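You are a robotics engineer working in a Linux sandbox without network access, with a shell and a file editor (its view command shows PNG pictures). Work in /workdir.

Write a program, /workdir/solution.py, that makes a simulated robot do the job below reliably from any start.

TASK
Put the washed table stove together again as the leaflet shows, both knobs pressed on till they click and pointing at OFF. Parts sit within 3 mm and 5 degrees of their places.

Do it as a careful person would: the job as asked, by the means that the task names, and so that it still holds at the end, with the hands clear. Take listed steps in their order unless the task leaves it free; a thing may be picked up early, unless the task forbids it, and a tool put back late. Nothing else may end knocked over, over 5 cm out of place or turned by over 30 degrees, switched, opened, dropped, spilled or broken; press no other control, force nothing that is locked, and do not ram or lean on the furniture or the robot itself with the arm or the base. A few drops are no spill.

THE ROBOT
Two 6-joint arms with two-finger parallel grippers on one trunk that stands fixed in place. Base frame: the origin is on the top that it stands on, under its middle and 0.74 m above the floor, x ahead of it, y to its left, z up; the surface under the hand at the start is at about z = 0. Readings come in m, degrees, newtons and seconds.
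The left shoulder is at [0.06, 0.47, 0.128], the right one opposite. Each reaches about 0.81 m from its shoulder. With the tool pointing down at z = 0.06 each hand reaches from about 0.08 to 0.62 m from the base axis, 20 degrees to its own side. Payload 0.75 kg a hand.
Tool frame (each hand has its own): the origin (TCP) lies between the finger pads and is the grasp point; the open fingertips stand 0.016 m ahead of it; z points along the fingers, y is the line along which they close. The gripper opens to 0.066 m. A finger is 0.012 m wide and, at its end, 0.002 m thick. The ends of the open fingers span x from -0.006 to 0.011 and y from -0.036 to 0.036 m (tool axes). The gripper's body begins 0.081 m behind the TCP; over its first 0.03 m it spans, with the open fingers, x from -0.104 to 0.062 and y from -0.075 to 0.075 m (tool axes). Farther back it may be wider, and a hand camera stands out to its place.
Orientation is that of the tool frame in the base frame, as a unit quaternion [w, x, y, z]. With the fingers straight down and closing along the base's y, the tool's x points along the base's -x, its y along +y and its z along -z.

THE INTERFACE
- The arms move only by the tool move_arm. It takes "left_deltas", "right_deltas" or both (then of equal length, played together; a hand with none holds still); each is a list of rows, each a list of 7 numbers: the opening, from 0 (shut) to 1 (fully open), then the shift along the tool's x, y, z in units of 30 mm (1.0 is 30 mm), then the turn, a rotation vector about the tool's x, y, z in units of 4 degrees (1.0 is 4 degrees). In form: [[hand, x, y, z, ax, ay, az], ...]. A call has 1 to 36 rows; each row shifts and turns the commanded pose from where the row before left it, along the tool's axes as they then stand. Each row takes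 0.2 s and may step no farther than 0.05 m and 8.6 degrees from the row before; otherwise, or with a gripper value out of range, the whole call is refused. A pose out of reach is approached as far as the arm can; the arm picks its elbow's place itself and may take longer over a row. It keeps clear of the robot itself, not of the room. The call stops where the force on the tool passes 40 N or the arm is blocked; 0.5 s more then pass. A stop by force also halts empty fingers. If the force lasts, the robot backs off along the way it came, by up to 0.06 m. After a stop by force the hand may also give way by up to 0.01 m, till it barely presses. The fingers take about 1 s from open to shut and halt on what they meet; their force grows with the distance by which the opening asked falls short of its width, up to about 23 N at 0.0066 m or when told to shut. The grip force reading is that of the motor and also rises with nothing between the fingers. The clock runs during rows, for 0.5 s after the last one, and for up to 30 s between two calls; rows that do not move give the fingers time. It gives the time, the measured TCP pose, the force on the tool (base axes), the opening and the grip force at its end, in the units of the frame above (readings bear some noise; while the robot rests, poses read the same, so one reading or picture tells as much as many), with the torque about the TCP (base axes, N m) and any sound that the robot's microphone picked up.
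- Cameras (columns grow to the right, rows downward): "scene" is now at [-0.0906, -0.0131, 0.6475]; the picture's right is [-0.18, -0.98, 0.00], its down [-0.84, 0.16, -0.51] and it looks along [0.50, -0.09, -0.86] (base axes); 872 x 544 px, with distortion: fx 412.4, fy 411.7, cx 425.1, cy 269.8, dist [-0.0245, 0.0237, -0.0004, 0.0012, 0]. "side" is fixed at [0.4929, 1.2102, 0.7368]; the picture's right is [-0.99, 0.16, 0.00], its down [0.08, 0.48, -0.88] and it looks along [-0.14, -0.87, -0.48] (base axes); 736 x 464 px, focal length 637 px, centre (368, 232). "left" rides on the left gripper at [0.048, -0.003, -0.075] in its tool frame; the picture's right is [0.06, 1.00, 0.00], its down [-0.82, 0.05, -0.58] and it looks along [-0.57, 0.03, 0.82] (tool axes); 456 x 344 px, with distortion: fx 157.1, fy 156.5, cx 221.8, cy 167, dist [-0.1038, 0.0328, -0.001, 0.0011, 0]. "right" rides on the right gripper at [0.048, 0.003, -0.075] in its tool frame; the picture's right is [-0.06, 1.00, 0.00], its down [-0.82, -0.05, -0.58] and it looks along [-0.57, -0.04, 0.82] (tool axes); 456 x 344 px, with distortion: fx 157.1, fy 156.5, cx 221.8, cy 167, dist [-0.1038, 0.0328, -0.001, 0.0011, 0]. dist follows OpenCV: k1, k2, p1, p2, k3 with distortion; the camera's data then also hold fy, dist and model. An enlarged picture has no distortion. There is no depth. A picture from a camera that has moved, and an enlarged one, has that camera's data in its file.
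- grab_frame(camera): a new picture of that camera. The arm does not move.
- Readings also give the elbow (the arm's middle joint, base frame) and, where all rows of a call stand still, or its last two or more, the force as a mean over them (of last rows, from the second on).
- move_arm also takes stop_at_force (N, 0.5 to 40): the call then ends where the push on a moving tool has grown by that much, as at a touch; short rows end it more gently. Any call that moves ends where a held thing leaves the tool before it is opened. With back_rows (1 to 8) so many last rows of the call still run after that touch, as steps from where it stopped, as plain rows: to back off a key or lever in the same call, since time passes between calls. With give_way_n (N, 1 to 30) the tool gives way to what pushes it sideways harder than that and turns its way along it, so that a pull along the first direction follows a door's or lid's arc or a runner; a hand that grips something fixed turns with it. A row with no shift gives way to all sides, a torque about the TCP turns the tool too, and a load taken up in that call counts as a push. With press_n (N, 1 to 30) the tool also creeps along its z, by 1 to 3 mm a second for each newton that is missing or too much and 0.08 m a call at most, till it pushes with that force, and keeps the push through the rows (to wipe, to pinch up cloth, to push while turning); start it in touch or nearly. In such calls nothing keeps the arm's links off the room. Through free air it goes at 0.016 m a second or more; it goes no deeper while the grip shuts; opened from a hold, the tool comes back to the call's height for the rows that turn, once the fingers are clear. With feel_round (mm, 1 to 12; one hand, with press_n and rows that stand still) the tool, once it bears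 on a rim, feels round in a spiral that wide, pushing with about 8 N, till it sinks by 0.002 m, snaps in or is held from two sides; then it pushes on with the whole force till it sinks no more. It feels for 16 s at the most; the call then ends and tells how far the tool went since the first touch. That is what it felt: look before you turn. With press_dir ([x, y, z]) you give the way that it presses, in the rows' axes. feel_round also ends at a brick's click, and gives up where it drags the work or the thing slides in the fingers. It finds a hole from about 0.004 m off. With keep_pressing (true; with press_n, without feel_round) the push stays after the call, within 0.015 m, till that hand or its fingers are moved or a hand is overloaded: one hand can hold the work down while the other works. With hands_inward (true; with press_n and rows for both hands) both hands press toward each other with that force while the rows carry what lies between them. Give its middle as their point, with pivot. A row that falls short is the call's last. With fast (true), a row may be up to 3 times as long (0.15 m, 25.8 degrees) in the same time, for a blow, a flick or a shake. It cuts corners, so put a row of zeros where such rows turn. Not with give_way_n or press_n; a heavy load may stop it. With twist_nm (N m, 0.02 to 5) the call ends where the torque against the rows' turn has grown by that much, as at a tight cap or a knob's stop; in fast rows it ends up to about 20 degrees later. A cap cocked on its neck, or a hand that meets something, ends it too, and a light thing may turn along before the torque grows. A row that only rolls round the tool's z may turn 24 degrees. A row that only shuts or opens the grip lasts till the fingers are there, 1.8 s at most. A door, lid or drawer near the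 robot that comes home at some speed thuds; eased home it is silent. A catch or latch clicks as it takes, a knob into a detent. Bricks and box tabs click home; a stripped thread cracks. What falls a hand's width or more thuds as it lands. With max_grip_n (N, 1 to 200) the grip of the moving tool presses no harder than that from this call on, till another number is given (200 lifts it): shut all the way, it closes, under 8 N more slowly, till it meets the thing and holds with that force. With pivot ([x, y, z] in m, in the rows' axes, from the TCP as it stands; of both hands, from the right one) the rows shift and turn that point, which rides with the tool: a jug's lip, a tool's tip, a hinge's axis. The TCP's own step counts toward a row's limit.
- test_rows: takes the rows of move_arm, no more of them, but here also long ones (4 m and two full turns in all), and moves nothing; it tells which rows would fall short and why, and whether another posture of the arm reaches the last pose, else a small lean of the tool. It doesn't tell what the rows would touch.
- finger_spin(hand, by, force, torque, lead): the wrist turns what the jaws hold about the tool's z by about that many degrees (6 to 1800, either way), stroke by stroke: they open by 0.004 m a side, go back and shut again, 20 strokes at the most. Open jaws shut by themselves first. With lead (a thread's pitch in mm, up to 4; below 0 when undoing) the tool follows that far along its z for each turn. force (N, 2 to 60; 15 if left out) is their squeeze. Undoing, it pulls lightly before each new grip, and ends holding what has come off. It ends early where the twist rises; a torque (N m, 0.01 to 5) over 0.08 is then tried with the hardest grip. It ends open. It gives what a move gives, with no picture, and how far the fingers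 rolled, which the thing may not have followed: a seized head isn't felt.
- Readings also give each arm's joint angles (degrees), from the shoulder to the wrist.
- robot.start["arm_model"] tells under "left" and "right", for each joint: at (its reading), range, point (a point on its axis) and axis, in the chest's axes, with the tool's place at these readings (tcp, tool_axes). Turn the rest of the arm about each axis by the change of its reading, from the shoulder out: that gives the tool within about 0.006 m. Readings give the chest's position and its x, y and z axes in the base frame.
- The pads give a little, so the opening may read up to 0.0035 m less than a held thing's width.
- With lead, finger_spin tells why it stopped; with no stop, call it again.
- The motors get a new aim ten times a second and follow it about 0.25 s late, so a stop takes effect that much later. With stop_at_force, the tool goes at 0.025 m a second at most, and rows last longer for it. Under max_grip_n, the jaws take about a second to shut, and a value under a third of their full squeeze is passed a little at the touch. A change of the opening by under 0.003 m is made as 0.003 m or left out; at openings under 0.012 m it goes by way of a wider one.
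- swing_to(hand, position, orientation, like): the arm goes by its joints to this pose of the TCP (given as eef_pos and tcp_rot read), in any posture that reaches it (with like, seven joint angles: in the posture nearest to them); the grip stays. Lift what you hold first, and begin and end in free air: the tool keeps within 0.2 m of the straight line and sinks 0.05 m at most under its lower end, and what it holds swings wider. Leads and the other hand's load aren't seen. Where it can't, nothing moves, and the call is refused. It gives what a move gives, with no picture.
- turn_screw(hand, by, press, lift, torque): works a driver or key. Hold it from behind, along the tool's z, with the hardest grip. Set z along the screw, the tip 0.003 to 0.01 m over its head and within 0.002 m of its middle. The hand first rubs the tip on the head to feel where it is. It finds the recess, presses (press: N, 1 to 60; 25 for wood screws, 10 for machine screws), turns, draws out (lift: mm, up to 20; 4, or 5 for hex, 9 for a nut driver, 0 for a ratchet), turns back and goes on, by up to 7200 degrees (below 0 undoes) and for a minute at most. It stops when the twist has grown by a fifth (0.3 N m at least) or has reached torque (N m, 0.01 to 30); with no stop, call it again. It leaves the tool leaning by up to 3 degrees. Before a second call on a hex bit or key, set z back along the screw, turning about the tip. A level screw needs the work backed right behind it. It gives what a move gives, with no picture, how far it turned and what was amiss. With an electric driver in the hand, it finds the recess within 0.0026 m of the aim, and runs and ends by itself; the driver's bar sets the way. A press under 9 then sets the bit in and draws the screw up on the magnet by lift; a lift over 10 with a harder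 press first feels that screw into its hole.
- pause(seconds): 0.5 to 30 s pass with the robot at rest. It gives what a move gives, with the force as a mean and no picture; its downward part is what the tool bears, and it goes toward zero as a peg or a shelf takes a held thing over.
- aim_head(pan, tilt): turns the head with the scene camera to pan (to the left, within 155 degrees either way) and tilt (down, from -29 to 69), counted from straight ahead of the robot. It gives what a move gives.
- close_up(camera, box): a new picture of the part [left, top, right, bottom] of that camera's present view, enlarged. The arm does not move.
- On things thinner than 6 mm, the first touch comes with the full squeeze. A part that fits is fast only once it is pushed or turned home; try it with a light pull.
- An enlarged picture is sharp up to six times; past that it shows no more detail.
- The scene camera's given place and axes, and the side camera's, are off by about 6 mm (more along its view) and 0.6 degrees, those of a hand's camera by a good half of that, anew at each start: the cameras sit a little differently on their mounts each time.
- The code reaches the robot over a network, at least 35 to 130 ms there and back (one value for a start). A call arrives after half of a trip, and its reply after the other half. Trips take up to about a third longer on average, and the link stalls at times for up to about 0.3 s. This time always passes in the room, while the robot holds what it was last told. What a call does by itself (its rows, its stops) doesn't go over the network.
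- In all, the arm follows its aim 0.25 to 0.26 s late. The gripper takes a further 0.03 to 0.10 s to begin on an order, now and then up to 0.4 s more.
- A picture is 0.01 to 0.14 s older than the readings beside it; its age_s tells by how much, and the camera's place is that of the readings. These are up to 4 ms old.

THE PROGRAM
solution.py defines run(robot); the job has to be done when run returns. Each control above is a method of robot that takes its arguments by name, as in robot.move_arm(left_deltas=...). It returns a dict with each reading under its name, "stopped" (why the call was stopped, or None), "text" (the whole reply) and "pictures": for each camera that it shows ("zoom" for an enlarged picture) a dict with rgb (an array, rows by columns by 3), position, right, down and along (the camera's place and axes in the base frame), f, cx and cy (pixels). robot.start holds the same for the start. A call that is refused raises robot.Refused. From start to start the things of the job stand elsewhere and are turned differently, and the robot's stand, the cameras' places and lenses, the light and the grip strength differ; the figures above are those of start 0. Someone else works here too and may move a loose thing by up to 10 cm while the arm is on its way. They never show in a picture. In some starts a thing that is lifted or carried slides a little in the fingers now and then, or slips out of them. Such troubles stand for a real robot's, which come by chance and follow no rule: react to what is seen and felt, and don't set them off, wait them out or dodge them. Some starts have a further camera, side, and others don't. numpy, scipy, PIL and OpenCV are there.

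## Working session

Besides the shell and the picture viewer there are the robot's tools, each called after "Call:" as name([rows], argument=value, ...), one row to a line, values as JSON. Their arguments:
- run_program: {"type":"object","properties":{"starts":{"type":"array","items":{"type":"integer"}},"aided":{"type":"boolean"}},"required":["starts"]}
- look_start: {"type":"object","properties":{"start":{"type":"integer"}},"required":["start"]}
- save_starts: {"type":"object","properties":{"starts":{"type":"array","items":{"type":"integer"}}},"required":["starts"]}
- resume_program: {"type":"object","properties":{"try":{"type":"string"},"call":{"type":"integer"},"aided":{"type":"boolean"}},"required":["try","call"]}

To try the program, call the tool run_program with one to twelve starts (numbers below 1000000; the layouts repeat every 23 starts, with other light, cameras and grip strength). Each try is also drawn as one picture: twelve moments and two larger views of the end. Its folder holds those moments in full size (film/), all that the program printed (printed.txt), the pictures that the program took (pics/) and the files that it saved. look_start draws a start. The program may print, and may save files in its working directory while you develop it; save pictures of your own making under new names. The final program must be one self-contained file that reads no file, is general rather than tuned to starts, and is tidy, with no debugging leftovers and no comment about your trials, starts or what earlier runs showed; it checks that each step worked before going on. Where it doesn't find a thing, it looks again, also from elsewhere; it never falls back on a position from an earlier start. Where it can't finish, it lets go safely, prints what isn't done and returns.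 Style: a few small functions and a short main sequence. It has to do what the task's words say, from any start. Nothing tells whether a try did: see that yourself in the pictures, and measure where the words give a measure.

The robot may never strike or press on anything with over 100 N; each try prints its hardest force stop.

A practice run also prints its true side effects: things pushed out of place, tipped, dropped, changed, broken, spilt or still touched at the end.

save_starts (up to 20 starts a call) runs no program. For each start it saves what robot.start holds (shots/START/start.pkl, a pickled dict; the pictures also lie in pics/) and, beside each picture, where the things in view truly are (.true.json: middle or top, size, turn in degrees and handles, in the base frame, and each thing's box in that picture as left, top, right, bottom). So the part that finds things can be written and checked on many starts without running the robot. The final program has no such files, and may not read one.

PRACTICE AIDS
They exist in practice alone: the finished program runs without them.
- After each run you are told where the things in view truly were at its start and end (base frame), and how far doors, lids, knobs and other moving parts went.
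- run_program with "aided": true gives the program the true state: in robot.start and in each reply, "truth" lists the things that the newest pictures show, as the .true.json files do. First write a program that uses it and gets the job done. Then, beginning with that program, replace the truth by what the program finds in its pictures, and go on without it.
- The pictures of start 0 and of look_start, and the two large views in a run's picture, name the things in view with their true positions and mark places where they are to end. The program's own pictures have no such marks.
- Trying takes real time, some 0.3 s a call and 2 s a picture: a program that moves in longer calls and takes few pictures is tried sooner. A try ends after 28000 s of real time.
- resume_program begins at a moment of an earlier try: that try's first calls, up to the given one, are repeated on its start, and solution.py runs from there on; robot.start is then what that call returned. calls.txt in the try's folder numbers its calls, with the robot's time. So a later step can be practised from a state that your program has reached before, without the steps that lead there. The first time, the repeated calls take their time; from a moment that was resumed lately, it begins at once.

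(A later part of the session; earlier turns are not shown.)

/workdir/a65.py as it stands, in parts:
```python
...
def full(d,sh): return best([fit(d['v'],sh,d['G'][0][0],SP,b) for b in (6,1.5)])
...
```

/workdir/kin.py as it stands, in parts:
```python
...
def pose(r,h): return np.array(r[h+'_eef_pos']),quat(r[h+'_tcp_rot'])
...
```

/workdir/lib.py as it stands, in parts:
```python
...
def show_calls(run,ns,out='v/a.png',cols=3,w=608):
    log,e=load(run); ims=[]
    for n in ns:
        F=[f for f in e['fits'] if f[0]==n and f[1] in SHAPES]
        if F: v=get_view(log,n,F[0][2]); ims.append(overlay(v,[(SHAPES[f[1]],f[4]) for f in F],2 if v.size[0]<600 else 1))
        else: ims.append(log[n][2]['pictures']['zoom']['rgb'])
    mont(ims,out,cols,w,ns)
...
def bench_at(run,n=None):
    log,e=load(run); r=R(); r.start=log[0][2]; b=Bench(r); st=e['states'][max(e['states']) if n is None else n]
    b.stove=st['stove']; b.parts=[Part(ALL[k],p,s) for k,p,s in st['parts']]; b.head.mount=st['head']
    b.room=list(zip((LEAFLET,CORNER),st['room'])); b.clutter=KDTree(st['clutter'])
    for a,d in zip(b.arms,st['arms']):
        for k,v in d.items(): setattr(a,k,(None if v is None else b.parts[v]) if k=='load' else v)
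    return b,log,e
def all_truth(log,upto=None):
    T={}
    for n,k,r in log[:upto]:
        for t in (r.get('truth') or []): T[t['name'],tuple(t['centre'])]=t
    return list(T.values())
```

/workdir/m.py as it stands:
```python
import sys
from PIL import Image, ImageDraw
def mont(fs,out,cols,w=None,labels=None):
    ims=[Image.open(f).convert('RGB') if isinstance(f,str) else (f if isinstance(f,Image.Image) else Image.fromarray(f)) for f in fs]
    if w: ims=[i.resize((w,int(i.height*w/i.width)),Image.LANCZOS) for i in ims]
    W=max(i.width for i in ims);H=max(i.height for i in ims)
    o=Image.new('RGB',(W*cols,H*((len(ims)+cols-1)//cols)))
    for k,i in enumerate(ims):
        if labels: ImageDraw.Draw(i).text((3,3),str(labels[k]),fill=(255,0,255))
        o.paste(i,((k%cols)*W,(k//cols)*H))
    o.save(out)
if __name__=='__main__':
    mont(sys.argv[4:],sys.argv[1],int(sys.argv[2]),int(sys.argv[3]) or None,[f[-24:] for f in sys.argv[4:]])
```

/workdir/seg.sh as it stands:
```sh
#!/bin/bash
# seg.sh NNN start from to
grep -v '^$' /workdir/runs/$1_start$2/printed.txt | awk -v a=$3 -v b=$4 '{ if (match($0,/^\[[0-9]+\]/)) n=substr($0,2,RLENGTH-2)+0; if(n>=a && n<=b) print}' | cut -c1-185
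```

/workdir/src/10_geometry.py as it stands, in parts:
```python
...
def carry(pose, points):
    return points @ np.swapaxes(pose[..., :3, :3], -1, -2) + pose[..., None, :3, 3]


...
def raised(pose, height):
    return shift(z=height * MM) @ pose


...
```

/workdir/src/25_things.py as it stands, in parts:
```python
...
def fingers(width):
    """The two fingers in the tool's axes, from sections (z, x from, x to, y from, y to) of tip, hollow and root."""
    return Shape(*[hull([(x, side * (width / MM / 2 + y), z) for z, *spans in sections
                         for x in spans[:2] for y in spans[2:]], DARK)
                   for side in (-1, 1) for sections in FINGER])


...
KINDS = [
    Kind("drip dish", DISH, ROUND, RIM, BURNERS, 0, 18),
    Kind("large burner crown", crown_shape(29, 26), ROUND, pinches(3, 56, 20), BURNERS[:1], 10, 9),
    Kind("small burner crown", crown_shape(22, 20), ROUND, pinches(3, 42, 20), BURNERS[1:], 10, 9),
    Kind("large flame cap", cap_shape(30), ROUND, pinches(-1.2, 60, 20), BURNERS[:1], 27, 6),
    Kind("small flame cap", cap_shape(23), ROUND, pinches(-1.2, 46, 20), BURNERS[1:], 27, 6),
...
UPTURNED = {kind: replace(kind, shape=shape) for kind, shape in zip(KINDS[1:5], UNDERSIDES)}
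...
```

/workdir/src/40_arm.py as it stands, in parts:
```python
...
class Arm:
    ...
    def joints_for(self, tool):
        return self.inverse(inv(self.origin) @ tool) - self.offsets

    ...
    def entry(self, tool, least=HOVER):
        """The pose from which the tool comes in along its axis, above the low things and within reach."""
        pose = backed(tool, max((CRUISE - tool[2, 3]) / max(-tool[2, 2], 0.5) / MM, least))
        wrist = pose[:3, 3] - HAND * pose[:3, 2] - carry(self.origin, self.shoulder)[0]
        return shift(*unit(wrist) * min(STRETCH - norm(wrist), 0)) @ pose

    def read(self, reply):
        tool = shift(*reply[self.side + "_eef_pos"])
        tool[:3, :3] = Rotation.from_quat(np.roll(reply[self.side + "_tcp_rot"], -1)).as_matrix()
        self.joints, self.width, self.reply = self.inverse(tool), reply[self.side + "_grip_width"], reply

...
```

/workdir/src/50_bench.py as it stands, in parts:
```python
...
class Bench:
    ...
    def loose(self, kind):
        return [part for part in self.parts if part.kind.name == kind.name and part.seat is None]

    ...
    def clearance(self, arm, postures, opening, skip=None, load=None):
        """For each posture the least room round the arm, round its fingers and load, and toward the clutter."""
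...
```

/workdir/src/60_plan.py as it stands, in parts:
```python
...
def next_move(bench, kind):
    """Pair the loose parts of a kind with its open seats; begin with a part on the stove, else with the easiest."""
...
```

```bash
cd /workdir && ./seg.sh 026 129 112 160; echo ...; ./seg.sh 026 129 388 410; echo ...; ./seg.sh 026 129 480 500; ls runs/026_start129 runs/026_start129/film; sed -n '486,497p' runs/026_start129/calls.txt | cut -c1-300; cat lib.py sh2.py rec.py
```

```text
[112] SURVEY missing [] corner [ 775.0 -790.0] cpu 52
[114]   fingers 0.70 [-0.2  1.8  1.9  0.2  0.8  0.3]
[115]   calib left 1 [ 0.8  0.1 -0.2  1.5  2.3 -1.4] [ 0.9 -4.5  0.2  0.0 -0.0 -0.1] res [ 0.0  0.0  0.0  0.0  0.0  0.0]
[117]   fingers 0.61 [ 0.0  0.0 -0.2  0.0  0.0  0.0]
[118]   calib left 2 [ 0.0  0.2 -0.2  1.6  2.3 -2.5] [ 4.5 -1.9  0.2  0.0  0.0 -0.4] res [ 0.3  0.3  0.2  0.1  0.1  0.0]
[120]   fingers 0.67 [ 0.0 -0.0 -0.0  0.0  0.1  0.0]
[121]   calib left 3 [-0.0  0.2 -0.1  1.4  2.3 -2.6] [ 5.2 -1.3  0.3  0.0  0.0 -0.4] res [ 0.5  0.3  0.2  0.2  0.3  0.0]
[124]   fingers 0.59 [ 5.6 -1.5 -5.4 -0.1  0.1 -0.5]
[125]   calib right 1 [-1.6  0.1 -0.1  2.7  2.0  1.2] [ 1.7  1.4  0.2 -0.0  0.0  0.0] res [ 0.0  0.0  0.0  0.0  0.0  0.0]
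[127]   fingers 0.72 [ 0.0 -0.0 -0.1 -0.0  0.1 -0.1]
[128]   calib right 2 [-1.6  0.1 -0.3  2.8  2.2  1.1] [ 2.3  1.4 -0.1  0.0  0.0  0.1] res [ 0.5  0.6  0.1  0.2  0.2  0.0]
[130]   fingers 0.55 [ 0.0 -0.0 -0.0 -0.1 -0.1 -0.0]
[131]   calib right 3 [-1.8  0.3 -0.4  2.8  2.3  0.9] [ 1.2  2.0 -0.0 -0.0  0.0  0.0] res [ 0.6  0.6  0.2  0.1  0.2  0.1]
[132] ==== large flame cap^ left cost 6.2 grasp 7 seat 0 from [ 484.0  283.0    0.0] cpu 0.6
[135]   approach large flame cap 0.91*/0.91 [ 1.9 -0.3  2.6 -0.6  0.4  0.0] at [ 486  283    3] err [ 2.3  0.3  2.9] tilt 0.5/0 
[137]   approach large flame cap 0.99*/0.99 [-0.2 -0.5 -0.6  0.0 -0.1 -0.0] at [ 486  283    2] err [ 2.1 -0.2  2.3] tilt 0.5/0 
[140]     move 4 [  6.5   3.7  11.6] F [  6.3   1.6  25.2] w 65.9
[140] test skip the fingers do not get down to the large flame cap
[153]   fit stove 0.89 752 [ 0.1  0.3 -0.1  0.0  0.0  0.0] at [ 289 -157    0] 170.8
...
[388]   rest small burner crown 0.82*/0.82/0.83 [ 0.4  0.7  0.4 -0.0  0.1  0.0] at [ 190 -183   71] err [ 0.7  1.4  1.0] tilt 0.2/0 
[390] ==== large flame cap left cost 8.0 grasp 0 seat None from [ 484.0  283.0    0.0] cpu 2.7
[393]   approach large flame cap 0.92*/0.92 [ 1.1 -0.8  1.2  0.0 -0.2  0.0] at [ 485  283    2] err [ 1.3 -0.4  1.7] tilt 0.6/0 
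[395]   approach large flame cap 0.89*/0.89 [ 0.2  0.4 -0.2 -0.1 -0.0  0.0] at [ 486  283    1] err [ 1.5  0.0  1.5] tilt 0.6/0 
[398]     move 1 [-0.8 -1.3  0.3] F [ 0.2 -0.8  9.8] w 65.9
[401]   hold large flame cap 0.96*/0.96/0.96/0.96/0.96/0.95/0.96 [-0.7 -0.0  0.0  0.1 -0.0  0.0] at [ 485  279   25] err [ 1.0 -0.7  1.4] tilt 0.5/1 
[402] !! [] stopped in row 8 (left hand): the held thing left the tool; the commanded pose is now the measured one
Looking again: the left arm was held up (stopped in row 8 (left hand): the held thing left the tool; the commanded pose is now the measured one).
...
[481]   see knob bezel 0.75 82 at [ 414 -662    0] err [ 0.8  0.5  0.3] tilt 0.2/0
[483]   see knob bezel 0.41 47 at [ 618 -297    0] err [ 204.5  365.2    0.3] tilt 0.0/0
[485]   see knob bezel 0.32 37 at [535 563  -1] err [311.3 282.1  -0.2] tilt 0.1/0
[487] SURVEY missing [] corner [ 775.0 -790.0] cpu 57
[487] ==== large flame cap^ left cost 3.5 grasp 7 seat 0 from [ 503.0  349.0    0.0] cpu 0.5
[490]   approach large flame cap 0.73*/0.73 [ 2.3 -0.2  1.4 -0.2  0.2  0.0] at [ 505  349    2] err [ 2.1 -0.5  1.7] tilt 0.2/180 
[491] !! [] stopped in row 8 (left hand): the force on the tool passed its limit at 52 N (the readings are from after the stop); the commanded pose is now the measured one
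Looking again: the left arm was held up (stopped in row 8 (left hand): the force on the tool passed its limit at 52 N (the readings are from after the stop); the commanded pose is now t
runs/026_start129:
calls.txt
film
film.png
log.pkl
pics
printed.txt
solution.py

runs/026_start129/film:
00_0s.png
01_47s.png
02_122s.png
03_215s.png
04_360s.png
05_551s.png
06_801s.png
07_995s.png
08_1235s.png
09_1619s.png
10_1994s.png
11_2399s.png
486 820.6 s aim_head
487 820.7 s close_up
488 823.0 s move_arm
489 827.0 s move_arm
490 827.1 s close_up
491 829.5 s move_arm
492 830.8 s move_arm
493 833.0 s move_arm
494 834.0 s swing_to
495 835.2 s move_arm
496 838.9 s move_arm
497 840.2 s move_arm
import glob,sys,pickle,os
for f in sorted(glob.glob('/workdir/src/[0-9]*.py')): exec(compile(open(f).read(),f,'exec'))
exec(open('/workdir/rec.py').read())
from m import mont
def note(*a): print(*a)
def overlay(view,items,k=1):
    im=np.uint8(view.colour) if not hasattr(view,'rgb') else view.rgb
    im=cv2.resize(im,None,fx=k,fy=k,interpolation=cv2.INTER_CUBIC)
    for (shape,pose),col in zip(items,itertools.cycle([(0,255,0),(255,0,0),(0,128,255),(255,0,255)])):
        for u in view.pixels(pose,view.outline(shape,pose)[0]):
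            cv2.circle(im,(int(((u[0]+.5)*k-.5)*16),int(((u[1]+.5)*k-.5)*16)),11,col,-1,cv2.LINE_AA,4)
    return im
class Pic(dict):
    def __missing__(s,k): return cv2.imread(s['file'])[...,::-1].copy()
def load(run):
    log,e=pickle.load(open(run+'/log.pkl','rb'))
    fs=[f for f in sorted(glob.glob(run+'/pics/*.png'),key=lambda f:int(os.path.basename(f).split('_')[0])) if not os.path.basename(f).startswith('000')]
    ps=[(r['pictures'],c) for _,_,r in log[1:] for c in r.get('pictures',{})]
    if ps and 'rgb' not in ps[0][0][ps[0][1]]:
        assert len(fs)==len(ps),(len(fs),len(ps))
        for (d,c),f in zip(ps,fs): d[c]=Pic(d[c],file=f)
    return log,e
def get_view(log,n,pose,screens=()):
    p=log[n][2]['pictures']['zoom']; v=View(p,pose,screens); v.rgb=p['rgb']; return v
ALL=KINDS+list(UPTURNED.values())
SHAPES={**{k.name:k.shape for k in KINDS},**{k.name+'^':k.shape for k in UPTURNED.values()},'stove':STOVE,'body':BODY,'leaflet':LEAFLET}
def show_calls(run,ns,out='v/a.png',cols=3,w=608):
    log,e=load(run); ims=[]
    for n in ns:
        F=[f for f in e['fits'] if f[0]==n and f[1] in SHAPES]
        if F: v=get_view(log,n,F[0][2]); ims.append(overlay(v,[(SHAPES[f[1]],f[4]) for f in F],2 if v.size[0]<600 else 1))
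        else: ims.append(log[n][2]['pictures']['zoom']['rgb'])
    mont(ims,out,cols,w,ns)
class R: pass
def bench_at(run,n=None):
    log,e=load(run); r=R(); r.start=log[0][2]; b=Bench(r); st=e['states'][max(e['states']) if n is None else n]
    b.stove=st['stove']; b.parts=[Part(ALL[k],p,s) for k,p,s in st['parts']]; b.head.mount=st['head']
    b.room=list(zip((LEAFLET,CORNER),st['room'])); b.clutter=KDTree(st['clutter'])
    for a,d in zip(b.arms,st['arms']):
        for k,v in d.items(): setattr(a,k,(None if v is None else b.parts[v]) if k=='load' else v)
    return b,log,e
def all_truth(log,upto=None):
    T={}
    for n,k,r in log[:upto]:
        for t in (r.get('truth') or []): T[t['name'],tuple(t['centre'])]=t
    return list(T.values())
exec(open('/workdir/lib.py').read())
# sh2.py run:n ...  best (green) and first (red) fit
ims=[];C={}
for a in sys.argv[1:]:
    r,s,n=a.split(':'); n=int(n); run=f'runs/{r}_start{s}'
    if run not in C: C[run]=load(run)
    log,e=C[run]; F=[f for f in e['fits'] if f[0]==n and f[1] in SHAPES]
    if not F: ims.append(log[n][2]['pictures']['zoom']['rgb']); continue
    B=max(F,key=lambda f:f[5]); v=get_view(log,n,F[0][2]); v.rgb=np.uint8(255*(v.rgb/255)**0.6)
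    ims.append(overlay(v,[(SHAPES[f[1]],f[4]) for f in ([B] if B is F[0] else [B,F[0]])],2 if v.size[0]<600 else 1))
mont(ims,'v/a.png',3,608,sys.argv[1:])

import pickle, time, traceback
class Rec:
    """dev only: records every call"""
    def __init__(s, robot):
        s._r=robot; s.start=robot.start; s.Refused=robot.Refused; s.log=[('start',{},robot.start)]; s.truth=[]
    def __getattr__(s, name):
        def call(**k):
            if len(s.log)>1400: raise RuntimeError('dev cap on calls')
            try: r=getattr(s._r,name)(**k)
            except s.Refused as e:
                s.log.append((name,k,dict(refused=str(e)))); raise
            r.setdefault('pictures',{}); r.setdefault('stopped',None); slim=dict(r); slim['pictures']={c:{a:b for a,b in p.items() if a!='rgb'} for c,p in r['pictures'].items()}
            s.log.append((name,k,slim))
            if r['pictures']: s.truth=r.get('truth') or []
            heard=[l for l in r['text'].split('\n') if l.startswith('heard')]
            if heard or r['stopped']: print(f'[{len(s.log)-1}] !!',heard,r['stopped'],flush=True)
            return r
        return call
    def save(s, **extra):
        pickle.dump((s.log,extra),open('log.pkl','wb'))
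def truth_pose(t, z=None):
    P=shift(t['centre'][0],t['centre'][1],t['foot_top_z'][0] if z is None else z)@turn('z',t['yaw'])
    return P@shift(y=-.0135) if t['name']=='table stove' else P
np.set_printoptions(precision=1,suppress=True,linewidth=170,floatmode='fixed',sign=' ')

def wrap(angle, period=360): return (angle + period / 2) % period - period / 2
```

```bash
cd /workdir && cat > a82.py <<'E'
exec(open('/workdir/lib.py').read())
b,log,e=bench_at('runs/026_start129',487)
for n in (488,489,491,492,493):
    name,k,r=log[n]; print(n,name,r['text'][:900]); 
    if 'left_deltas' in k: print(np.array(k['left_deltas']))
for t in all_truth(log,495): print(t['name'],t['centre'],t['size'],t['yaw'],t['tilt'])
print([ (p.kind.name,np.round(p.pose[:3,3]*1000)) for p in b.parts])
print(b.room[0][1])
show_calls('runs/026_start129',[135,137,393,490,579,935])
E
python3 a82.py
```

```text
488 move_arm time: 823.0
left_eef_pos: [0.2929, 0.4115, 0.3637]
left_tcp_rot: [0.02, 0.025, 0.999, -0.015]
left_ft_force: [0.4, -0.7, -0.6]
left_mean force: [0.08, 0.19, 0.24]
left_torque: [0.0, -0.01, 0.03]
left_grip_width: 0.0657
left_gripper_force: 0.1
left_joint angles: [13.1, -18.4, 0.0, 82.4, 1.2, 113.6, 10.7]
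left_elbow: [0.023, 0.4791, 0.432]
right_eef_pos: [0.3057, -0.4152, 0.3578]
right_tcp_rot: [0.02, -0.01, 1.0, -0.018]
right_ft_force: [0.6, 0.0, 1.2]
right_mean force: [-0.12, 0.0, 0.01]
right_torque: [0.0, -0.02, -0.02]
right_grip_width: 0.0659
right_gripper_force: 0.0
right_joint angles: [14.7, -16.3, 0.0, 81.8, -2.8, 112.8, 12.3]
right_elbow: [0.034, -0.477, 0.4331]
left joints allow a turn about the tool's z of: [180.0, -160.0]
chest position: [0.0, -0.0, 0.1282]
chest axes: [[1.0, 0.0, 0.0], [0.0, 1.0, 0.0], [0.0, 0.0, 1.0]]
head pan, tilt: [-4.8, 35.6]
[[ 1.0  0.0  0.0  0.0 -0.0  0.0 -0.0]
 [ 1.0  0.0  0.0  0.0 -0.0  0.0 -0.0]
 [ 1.0  0.0  0.0  0.0 -0.0  0.0 -0.0]]
489 move_arm time: 827.0
left_eef_pos: [0.5321, 0.3971, 0.1133]
left_tcp_rot: [-0.298, -0.228, 0.92, -0.11]
left_ft_force: [-21.9, -1.2, -3.3]
left_mean force: [-20.47, 0.31, -2.89]
left_torque: [0.12, -0.24, 0.09]
left_grip_width: 0.0657
left_gripper_force: 0.0
left_joint angles: [0.5, 51.4, 0.0, 37.7, 23.5, 120.5, 34.9]
left_elbow: [0.3318, 0.4669, 0.2681]
right_eef_pos: [0.3057, -0.4152, 0.3578]
right_tcp_rot: [0.02, -0.01, 1.0, -0.018]
right_ft_force: [-0.1, 0.5, 1.4]
right_mean force: [-0.07, -0.23, -0.07]
right_torque: [-0.01, 0.03, 0.0]
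right_grip_width: 0.0659
right_gripper_force: 0.0
right_joint angles: [14.7, -16.3, 0.0, 81.8, -2.8, 112.8, 12.3]
right_elbow: [0.034, -0.477, 0.4331]
left joints allow a turn about the tool's z of: [210.0, -140.0]
chest position: [0.0, -0.0, 0.1282]
chest axes: [[1.0, 0.0, 0.0], [0.0, 1.0, 0.0], [0.0, 0.0, 1.0]]
head pan, tilt: [-4.8, 35.6]
[[ 1.0  0.0 -0.0 -0.1  0.0 -0.1  0.0]
 [ 1.0 -0.8 -0.2  0.3  0.3  0.7 -0.5]
 [ 1.0 -0.8 -0.2  0.3  0.2  0.7 -0.6]
 [ 1.0 -0.8 -0.1  0.4  0.2  0.7 -0.6]
 [ 1.0 -0.8 -0.1  0.4  0.2  0.7 -0.6]
 [ 1.0 -0.8 -0.1  0.4  0.2  0.7 -0.6]
 [ 1.0 -0.8 -0.1  0.5  0.2  0.7 -0.6]
 [ 1.0 -0.8 -0.1  0.5  0.2  0.7 -0.6]
 [ 1.0 -0.8 -0.1  0.5  0.2  0.7 -0.6]
 [ 1.0 -0.8 -0.0  0.5  0.2  0.7 -0.6]
 [ 1.0 -0.8 -0.0  0.6  0.2  0.7 -0.6]
 [ 1.0 -0.8  0.0  0.6  0.2  0.7 -0.6]
 [ 1.0 -0.8  0.0  0.6  0.2  0.7 -0.6]
 [ 1.0 -0.8  0.1  0.6  0.2  0.7 -0.6]
 [ 1.0 -0.0  0.0  0.0  0.0 -0.0 -0.0]
 [ 1.0 -0.0  0.0  0.0  0.0 -0.0 -0.0]]
491 move_arm time: 829.5
left_eef_pos: [0.5295, 0.3883, 0.0904]
left_tcp_rot: [-0.278, -0.256, 0.918, -0.116]
left_ft_force: [-12.4, 0.2, -0.7]
left_torque: [-0.1, -0.05, 0.02]
left_grip_width: 0.0657
left_gripper_force: 0.1
left_joint angles: [1.1, 47.6, 0.0, 48.6, 22.9, 110.8, 35.2]
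left_elbow: [0.322, 0.4651, 0.2861]
right_eef_pos: [0.3057, -0.4153, 0.3578]
right_tcp_rot: [0.02, -0.01, 1.0, -0.018]
right_ft_force: [-0.2, 0.4, -0.3]
right_torque: [0.02, -0.04, -0.04]
right_grip_width: 0.0659
right_gripper_force: 0.1
right_joint angles: [14.7, -16.3, 0.0, 81.8, -2.8, 112.8, 12.3]
right_elbow: [0.034, -0.477, 0.4331]
left joints allow a turn about the tool's z of: [210.0, -140.0]
chest position: [0.0, -0.0, 0.1282]
chest axes: [[1.0, -0.0001, 0.0], [0.0001, 1.0, 0.0], [0.0, 0.0, 1.0]]
head pan, tilt: [-4.8, 35.6]
stops so far: 1, the hardest at 52 N
stopped in row 8 (left hand): the force on the tool
[[ 1.0  0.2 -0.1 -0.2  0.0 -0.2  0.1]
 [ 1.0 -0.1 -0.1  0.4  0.0  0.0 -0.0]
 [ 1.0 -0.1 -0.1  0.4  0.0  0.0 -0.0]
 [ 1.0 -0.1 -0.1  0.4  0.0  0.0 -0.0]
 [ 1.0 -0.1 -0.1  0.4  0.0  0.0 -0.0]
 [ 1.0 -0.3 -0.0  0.7 -0.1  0.3 -0.1]
 [ 1.0 -0.1 -0.1  0.4  0.0  0.0 -0.0]
 [ 1.0 -0.1 -0.1  0.4  0.0  0.0  0.0]
 [ 1.0 -0.1 -0.1  0.4  0.0  0.0 -0.0]
 [ 1.0  0.0  0.0 -0.0  0.0  0.0  0.0]
 [ 1.0  0.0  0.0 -0.0  0.0  0.0  0.0]]
492 move_arm time: 830.8
left_eef_pos: [0.5296, 0.3883, 0.0903]
left_tcp_rot: [-0.279, -0.255, 0.919, -0.115]
left_ft_force: [1.4, 0.4, 2.1]
left_mean force: [1.61, 0.01, 1.63]
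left_torque: [-0.04, 0.26, -0.11]
left_grip_width: 0.0657
left_gripper_force: 0.1
left_joint angles: [1.1, 47.6, 0.0, 48.6, 22.9, 110.8, 35.1]
left_elbow: [0.322, 0.4651, 0.2861]
right_eef_pos: [0.3057, -0.4152, 0.3578]
right_tcp_rot: [0.02, -0.01, 1.0, -0.018]
right_ft_force: [0.7, -0.4, 0.8]
right_mean force: [0.31, 0.21, 0.57]
right_torque: [-0.01, 0.01, -0.02]
right_grip_width: 0.0659
right_gripper_force: 0.1
right_joint angles: [14.6, -16.3, 0.0, 81.8, -2.8, 112.8, 12.3]
right_elbow: [0.034, -0.477, 0.4331]
left joints allow a turn about the tool's z of: [210.0, -140.0]
chest position: [0.0, -0.0, 0.1282]
chest axes: [[1.0, 0.0, 0.0], [0.0, 1.0, 0.0], [0.0, 0.0, 1.0]]
head pan, tilt: [-4.8, 35.6]
stops so far: 1, the hard
[[ 1.0  0.0 -0.0  0.0 -0.0 -0.0  0.0]
 [ 1.0  0.0 -0.0  0.0 -0.0 -0.0  0.0]
 [ 1.0  0.0 -0.0  0.0 -0.0 -0.0  0.0]]
493 move_arm time: 833.0
left_eef_pos: [0.534, 0.4069, 0.1345]
left_tcp_rot: [-0.268, -0.251, 0.923, -0.117]
left_ft_force: [-20.8, -0.3, -3.6]
left_mean force: [-20.9, -0.43, -3.86]
left_torque: [0.1, -0.27, 0.08]
left_grip_width: 0.0657
left_gripper_force: 0.1
left_joint angles: [-0.7, 47.5, 0.0, 39.9, 23.1, 118.5, 36.1]
left_elbow: [0.321, 0.4729, 0.2871]
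right_eef_pos: [0.3057, -0.4152, 0.3578]
right_tcp_rot: [0.02, -0.01, 1.0, -0.018]
right_ft_force: [-0.4, 0.3, 0.3]
right_mean force: [-0.23, 0.08, -0.03]
right_torque: [0.01, 0.0, -0.02]
right_grip_width: 0.0659
right_gripper_force: 0.0
right_joint angles: [14.6, -16.3, 0.0, 81.8, -2.8, 112.8, 12.3]
right_elbow: [0.034, -0.477, 0.4331]
left joints allow a turn about the tool's z of: [210.0, -130.0]
chest position: [0.0, -0.0, 0.1282]
chest axes: [[1.0, 0.0, 0.0], [0.0, 1.0, 0.0], [0.0, 0.0, 1.0]]
head pan, tilt: [-4.8, 35.6]
stops so far: 1, the
[[ 1.0  0.2 -0.0 -0.4  0.1 -0.4  0.2]
 [ 1.0  0.1  0.1 -0.3 -0.0 -0.0  0.0]
 [ 1.0 -0.0  0.1 -0.1 -0.1  0.2 -0.1]
 [ 1.0  0.1  0.1 -0.3 -0.0 -0.0  0.0]
 [ 1.0  0.1  0.1 -0.3 -0.0  0.0  0.0]
 [ 1.0  0.1  0.1 -0.3 -0.0  0.0  0.0]
 [ 1.0 -0.0  0.0  0.0 -0.0 -0.0 -0.0]
 [ 1.0 -0.0  0.0  0.0 -0.0 -0.0 -0.0]]
table stove [0.286, -0.171, 0.04] [0.38, 0.278, 0.08] 171.0 0
drip dish [0.248, 0.126, 0.007] [0.112, 0.112, 0.014] -125.0 0
large burner crown [0.353, 0.265, 0.011] [0.056, 0.056, 0.022] -96.0 0
large flame cap [0.484, 0.283, 0.005] [0.06, 0.06, 0.01] -99.0 0
pan stand [0.459, 0.144, 0.025] [0.14, 0.14, 0.049] -91.0 0
knob bezel [0.224, 0.281, 0.004] [0.046, 0.046, 0.009] -160.0 0
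drip dish [0.179, -0.614, 0.007] [0.112, 0.112, 0.014] -53.0 0
small burner crown [0.245, -0.446, 0.011] [0.042, 0.042, 0.022] -148.0 0
small flame cap [0.574, -0.488, 0.005] [0.046, 0.046, 0.01] -150.0 0
pan stand [0.375, -0.537, 0.025] [0.14, 0.14, 0.049] 102.0 0
knob bezel [0.413, -0.662, 0.004] [0.046, 0.046, 0.009] 86.0 0
stove knob [0.66, 0.099, 0.014] [0.036, 0.035, 0.028] -129.0 0
stove knob [0.5, -0.71, 0.014] [0.036, 0.035, 0.028] -53.0 0
lamp lens [0.469, 0.405, 0.038] [0.05, 0.13, 0.076] -90.0 0
fan guard [0.304, 0.51, 0.011] [0.2, 0.164, 0.022] -90.0 0
carbon cartridge [0.484, 0.545, 0.02] [0.12, 0.117, 0.04] -90.0 0
thumb nut [0.299, 0.365, 0.009] [0.025, 0.025, 0.017] -90.0 0
thumb nut [0.239, 0.365, 0.009] [0.025, 0.025, 0.017] -90.0 0
lamp lens [0.465, 0.404, 0.038] [0.05, 0.13, 0.076] -90.0 0
lamp lens [0.463, 0.404, 0.038] [0.05, 0.13, 0.076] -90.0 0
lamp lens [0.46, 0.403, 0.038] [0.05, 0.13, 0.076] -89.0 1
lamp lens [0.459, 0.402, 0.039] [0.05, 0.13, 0.076] -89.0 2
lamp lens [0.459, 0.404, 0.038] [0.05, 0.13, 0.076] -89.0 0
drip dish [0.248, 0.124, 0.008] [0.112, 0.112, 0.014] -124.0 1
drip dish [0.247, 0.124, 0.045] [0.112, 0.112, 0.014] -124.0 1
drip dish [0.291, 0.113, 0.12] [0.112, 0.112, 0.014] -124.0 1
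drip dish [0.185, -0.166, 0.12] [0.112, 0.112, 0.014] -14.0 0
drip dish [0.188, -0.184, 0.1] [0.112, 0.112, 0.014] -13.0 0
drip dish [0.189, -0.184, 0.1] [0.112, 0.112, 0.014] -13.0 0
drip dish [0.189, -0.185, 0.092] [0.112, 0.112, 0.014] -13.0 0
drip dish [0.189, -0.185, 0.091] [0.112, 0.112, 0.014] -13.0 0
drip dish [0.191, -0.182, 0.082] [0.112, 0.112, 0.014] -13.0 1
drip dish [0.192, -0.187, 0.086] [0.112, 0.112, 0.014] -13.0 0
leaflet [0.643, -0.175, 0.133] [0.42, 0.193, 0.265] -92.0 0
drip dish [0.191, -0.186, 0.079] [0.112, 0.112, 0.014] -13.0 0
drip dish [0.191, -0.187, 0.077] [0.112, 0.112, 0.014] -13.0 0
drip dish [0.191, -0.187, 0.073] [0.112, 0.112, 0.014] -13.0 0
drip dish [0.19, -0.187, 0.073] [0.112, 0.112, 0.014] -13.0 2
drip dish [0.19, -0.187, 0.074] [0.112, 0.112, 0.014] -13.0 4
drip dish [0.19, -0.187, 0.092] [0.112, 0.112, 0.014] -13.0 1
drip dish [0.19, -0.185, 0.086] [0.112, 0.112, 0.014] -13.0 1
drip dish [0.19, -0.185, 0.079] [0.112, 0.112, 0.014] -13.0 1
drip dish [0.19, -0.185, 0.076] [0.112, 0.112, 0.014] -13.0 1
drip dish [0.19, -0.185, 0.073] [0.112, 0.112, 0.014] -13.0 1
drip dish [0.19, -0.186, 0.068] [0.112, 0.112, 0.014] -13.0 0
drip dish [0.19, -0.186, 0.067] [0.112, 0.112, 0.014] -13.0 0
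drip dish [0.18, -0.611, 0.008] [0.112, 0.112, 0.014] -56.0 1
drip dish [0.179, -0.611, 0.046] [0.112, 0.112, 0.014] -57.0 1
drip dish [0.221, -0.608, 0.118] [0.112, 0.112, 0.014] -57.0 1
drip dish [0.373, -0.191, 0.117] [0.112, 0.112, 0.014] 24.0 0
drip dish [0.373, -0.213, 0.101] [0.112, 0.112, 0.014] 24.0 0
drip dish [0.373, -0.215, 0.091] [0.112, 0.112, 0.014] 24.0 0
drip dish [0.373, -0.216, 0.086] [0.112, 0.112, 0.014] 24.0 0
drip dish [0.373, -0.217, 0.082] [0.112, 0.112, 0.014] 24.0 0
drip dish [0.374, -0.216, 0.08] [0.112, 0.112, 0.014] 24.0 0
drip dish [0.373, -0.216, 0.075] [0.112, 0.112, 0.014] 24.0 0
drip dish [0.373, -0.217, 0.073] [0.112, 0.112, 0.014] 24.0 1
drip dish [0.374, -0.215, 0.069] [0.112, 0.112, 0.014] 24.0 0
drip dish [0.374, -0.215, 0.067] [0.112, 0.112, 0.014] 24.0 0
large burner crown [0.353, 0.266, 0.011] [0.056, 0.056, 0.022] -96.0 0
large burner crown [0.354, 0.268, 0.036] [0.056, 0.056, 0.022] -96.0 0
large burner crown [0.354, 0.267, 0.037] [0.056, 0.056, 0.022] -96.0 0
large burner crown [0.352, 0.265, 0.117] [0.056, 0.056, 0.022] -96.0 0
large burner crown [0.179, 0.119, 0.12] [0.056, 0.056, 0.022] -141.0 1
large burner crown [0.179, 0.12, 0.023] [0.056, 0.056, 0.022] -141.0 1
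large burner crown [0.179, 0.119, 0.018] [0.056, 0.056, 0.022] -140.0 0
large burner crown [0.179, 0.119, 0.015] [0.056, 0.056, 0.022] -140.0 0
large burner crown [0.179, 0.12, 0.011] [0.056, 0.056, 0.022] -140.0 0
large burner crown [0.179, 0.119, 0.011] [0.056, 0.056, 0.022] -140.0 0
large burner crown [0.18, 0.119, 0.038] [0.056, 0.056, 0.022] -141.0 0
large burner crown [0.174, 0.088, 0.118] [0.056, 0.056, 0.022] -140.0 0
large burner crown [0.363, -0.223, 0.132] [0.056, 0.056, 0.022] -180.0 1
large burner crown [0.374, -0.216, 0.106] [0.056, 0.056, 0.022] -180.0 1
large burner crown [0.374, -0.215, 0.099] [0.056, 0.056, 0.022] -180.0 0
large burner crown [0.373, -0.215, 0.092] [0.056, 0.056, 0.022] -179.0 0
large burner crown [0.373, -0.215, 0.087] [0.056, 0.056, 0.022] 180.0 0
large burner crown [0.373, -0.214, 0.083] [0.056, 0.056, 0.022] -180.0 0
large burner crown [0.373, -0.214, 0.081] [0.056, 0.056, 0.022] -180.0 0
small burner crown [0.245, -0.447, 0.037] [0.042, 0.042, 0.022] -148.0 0
small burner crown [0.272, -0.439, 0.12] [0.042, 0.042, 0.022] -148.0 0
small burner crown [0.199, -0.174, 0.133] [0.042, 0.042, 0.022] -112.0 0
small burner crown [0.191, -0.186, 0.105] [0.042, 0.042, 0.022] -113.0 1
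small burner crown [0.191, -0.185, 0.098] [0.042, 0.042, 0.022] -113.0 0
small burner crown [0.19, -0.186, 0.091] [0.042, 0.042, 0.022] -113.0 0
small burner crown [0.188, -0.184, 0.088] [0.042, 0.042, 0.022] -113.0 0
small burner crown [0.189, -0.184, 0.084] [0.042, 0.042, 0.022] -113.0 0
small burner crown [0.189, -0.184, 0.081] [0.042, 0.042, 0.022] -113.0 0
large flame cap [0.484, 0.279, 0.005] [0.06, 0.06, 0.01] -98.0 0
large flame cap [0.484, 0.28, 0.029] [0.06, 0.06, 0.01] -98.0 1
large flame cap [0.503, 0.349, 0.005] [0.06, 0.06, 0.01] 58.0 180
[('drip dish', array([ 374.0, -215.0,   60.0])), ('drip dish', array([ 190.0, -185.0,   60.0])), ('large burner crown', array([ 374.0, -215.0,   70.0])), ('small burner crown', array([ 190.0, -185.0,   70.0])), ('pan stand', array([ 376.0, -537.0,   -1.0])), ('pan stand', array([460.0, 144.0,  -1.0])), ('stove knob', array([660.0,  99.0,  -0.0])), ('stove knob', array([ 501.0, -709.0,   -0.0])), ('large flame cap', array([ 503.0,  349.0,    0.0])), ('small flame cap', array([ 574.0, -487.0,    0.0])), ('knob bezel', array([225.0, 281.0,  -0.0])), ('knob bezel', array([ 414.0, -662.0,   -0.0]))]
[[-0.0  1.0  0.0  0.6]
 [-1.0 -0.0  0.0 -0.2]
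 [ 0.0 -0.0  1.0  0.0]
 [ 0.0  0.0  0.0  1.0]]
```

View /workdir/runs/026_start129/film.png

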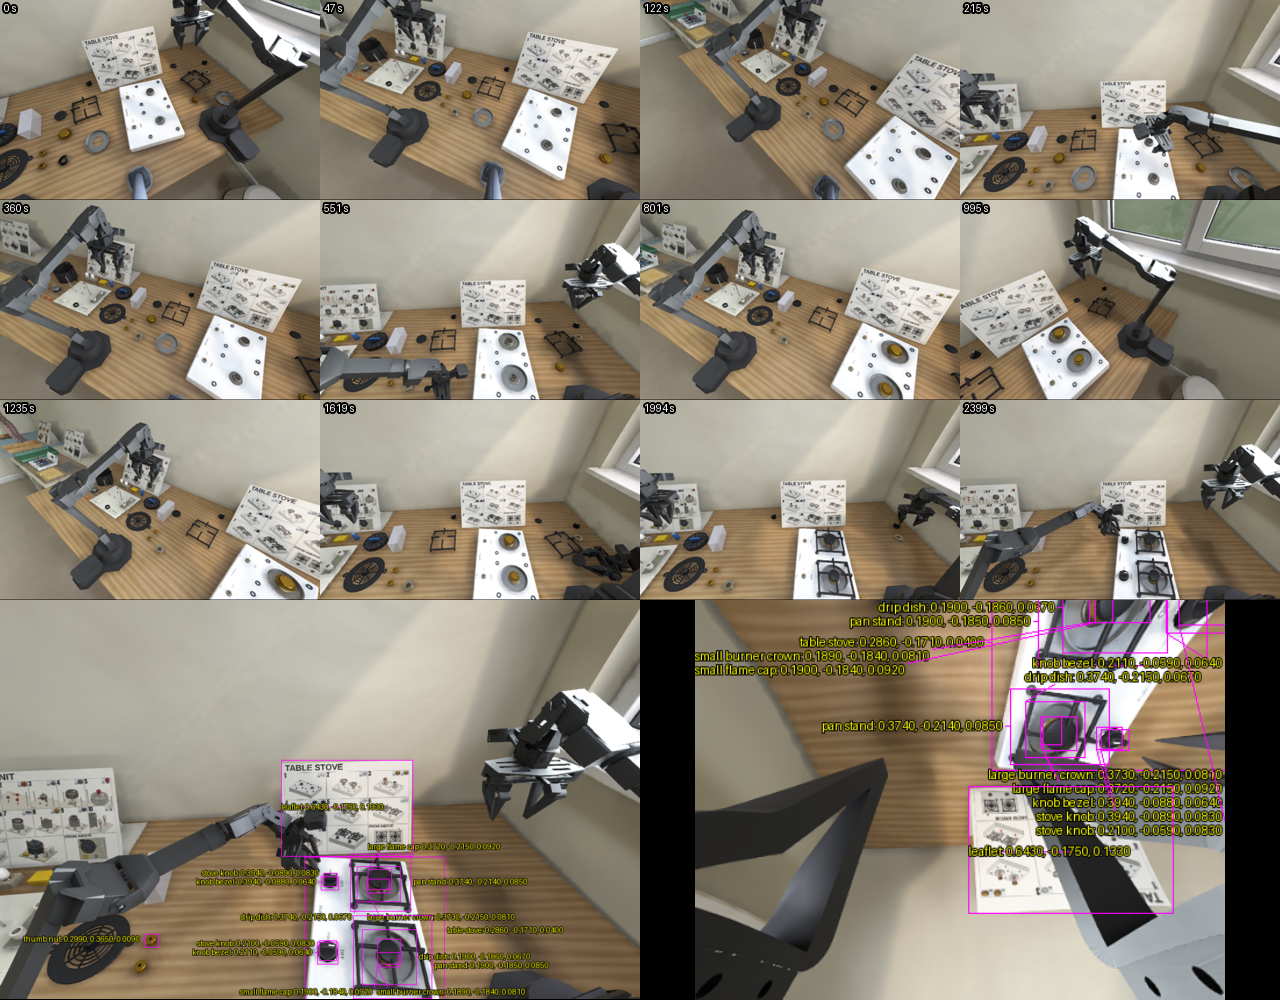

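```bash
cd /workdir && cat > a83.py <<'E'
exec(open('/workdir/lib.py').read())
import matplotlib; matplotlib.use('Agg'); import matplotlib.pyplot as plt
fig,ax=plt.subplots(1,3,figsize=(18,7))
for a,n in zip(ax,(132,390,487)):
    b,log,e=bench_at('runs/026_start129',n)
    for arm in b.arms: arm.read(log[n-1][2] if 'left_eef_pos' in log[n-1][2] else log[n-2][2])
    kind=KINDS[3]; part=b.loose(kind)[0]
    if n==132: part.kind=UPTURNED[kind]
    m=next_move(b,kind); tool=part.pose@m.take
    rows=[tool,raised(tool,26),m.arm.entry(tool)]
    print(n,m.cost,kind.grasps.index(m.grasp),b.clearance(m.arm,[m.arm.joints_for(t) for t in rows],0.066,part)*1000)
    c=b.clutter.data; a.plot(-c[:,1],c[:,0],'.',ms=3)
    for t,col in zip(rows,'rgb'):
        p=carry(t,fingers(0.066).edges[::3,:3]); a.plot(-p[:,1],p[:,0],'.',color=col,ms=2)
    a.plot(-np.array([.379,.379,.429,.429,.379]),[.4,.53,.53,.4,.4],'k'); a.plot(-part.pose[1,3],part.pose[0,3],'ko')
    a.set_xlim(-.7,-.1); a.set_ylim(.1,.8); a.set_aspect(1)
plt.tight_layout(); plt.savefig('v/b.png',dpi=70)
E
python3 a83.py
```

```text
Traceback (most recent call last):
  File "/workdir/a83.py", line 2, in <module>
    import matplotlib; matplotlib.use('Agg'); import matplotlib.pyplot as plt
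    ^^^^^^^^^^^^^^^^^
ModuleNotFoundError: No module named 'matplotlib'
```

View /workdir/v/a.png

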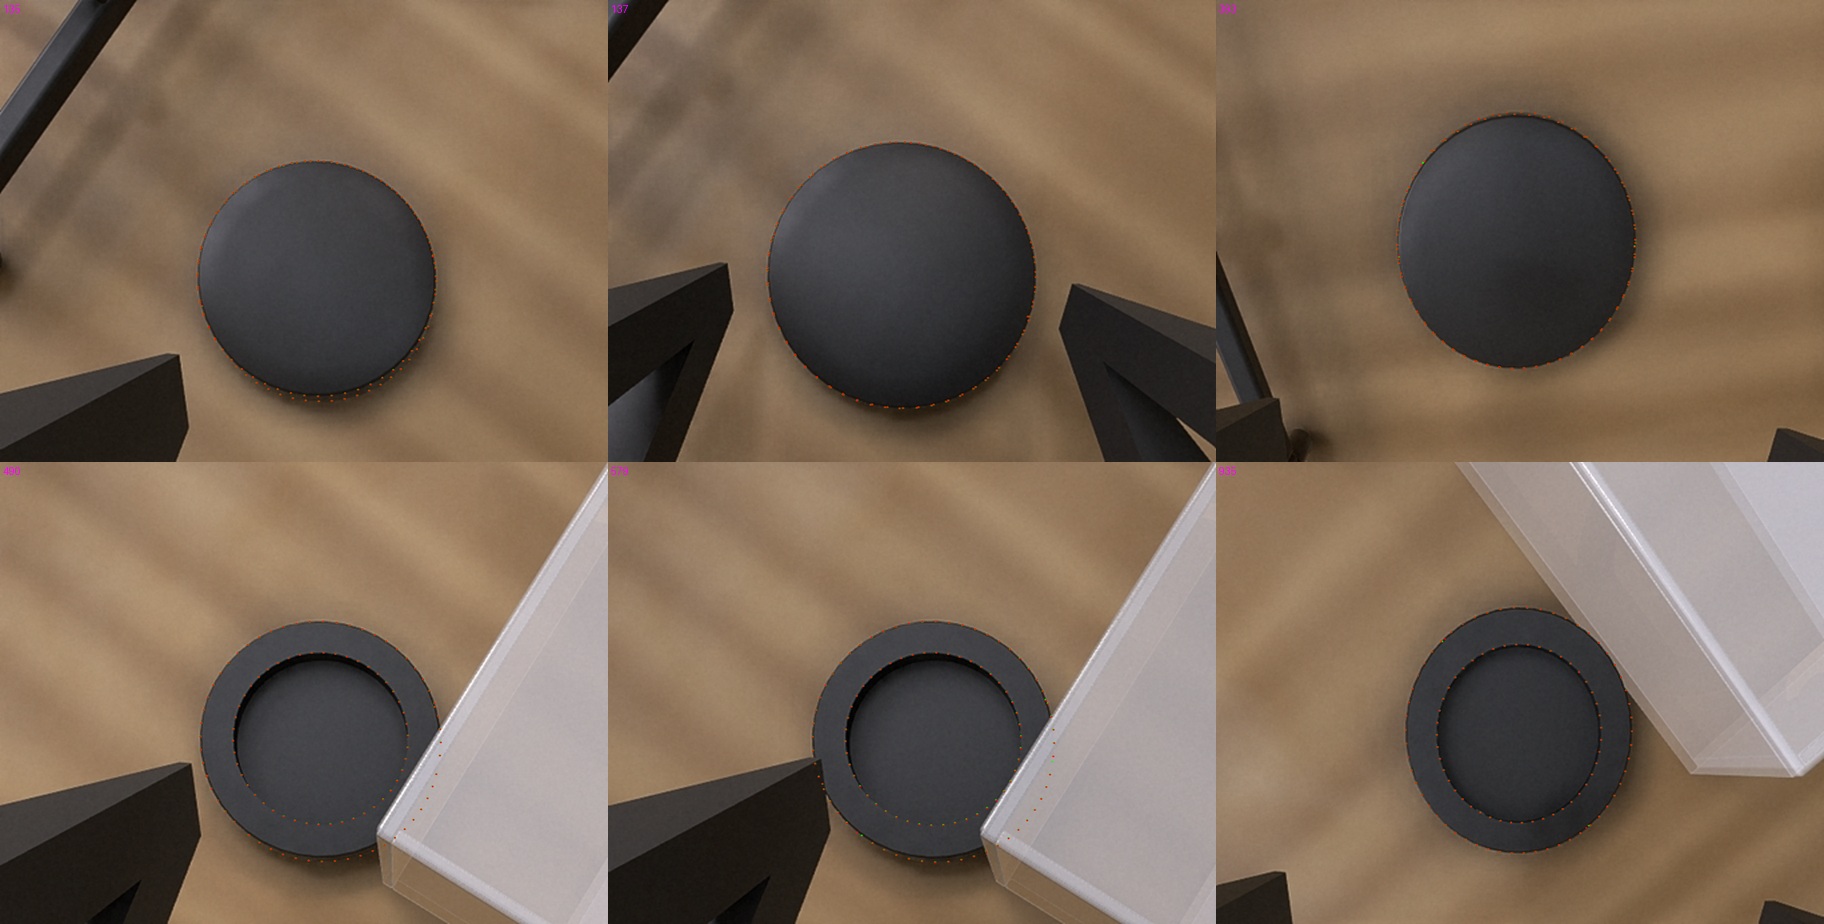

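```bash
cd /workdir && cat > a83.py <<'E'
exec(open('/workdir/lib.py').read())
ims=[]
def px(p): return np.int32(np.column_stack([(0.75-p[:,1])*1000,(0.8-p[:,0])*1000]))
for n in (132,390,487):
    b,log,e=bench_at('runs/026_start129',n)
    k=n
    while 'left_eef_pos' not in log[k][2]: k-=1
    for arm in b.arms: arm.read(log[k][2])
    kind=KINDS[3]; part=b.loose(kind)[0]
    if n==132: part.kind=UPTURNED[kind]
    m=next_move(b,kind); tool=part.pose@m.take
    rows=[tool,raised(tool,26),m.arm.entry(tool)]
    print(n,m.cost,kind.grasps.index(m.grasp),b.clearance(m.arm,[m.arm.joints_for(t) for t in rows],0.066,part)*1000)
    im=np.full((700,600,3),255,np.uint8)
    for u in px(b.clutter.data): cv2.circle(im,tuple(map(int,u)),2,(150,150,150),-1)
    for t,col in zip(rows,((255,0,0),(0,200,0),(0,0,255))):
        for u in px(carry(t,fingers(0.066).edges[::3,:3])): cv2.circle(im,tuple(map(int,u)),1,col,-1)
    cv2.polylines(im,[px(np.array([[.4,.379],[.53,.379],[.53,.429],[.4,.429]]))],True,(0,0,0))
    cv2.circle(im,tuple(map(int,px(part.pose[None,:2,3])[0])),30,(0,0,0))
    ims.append(im)
mont(ims,'v/b.png',3,600,[132,390,487])
E
python3 a83.py
```

```text
132 6.22860013106418 7 [[19.3  5.1 -8.9]
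 [28.0 31.1  2.7]
 [22.3 70.0 34.5]]
390 7.989751915098882 0 [[ 28.0   4.1  28.7]
 [ 28.0  23.5  35.9]
 [ 28.0  70.0  75.4]]
487 3.527524550964256 7 [[ 18.5   5.0  46.0]
 [ 26.2  31.0  48.9]
 [ 21.7  70.0  64.4]]
```

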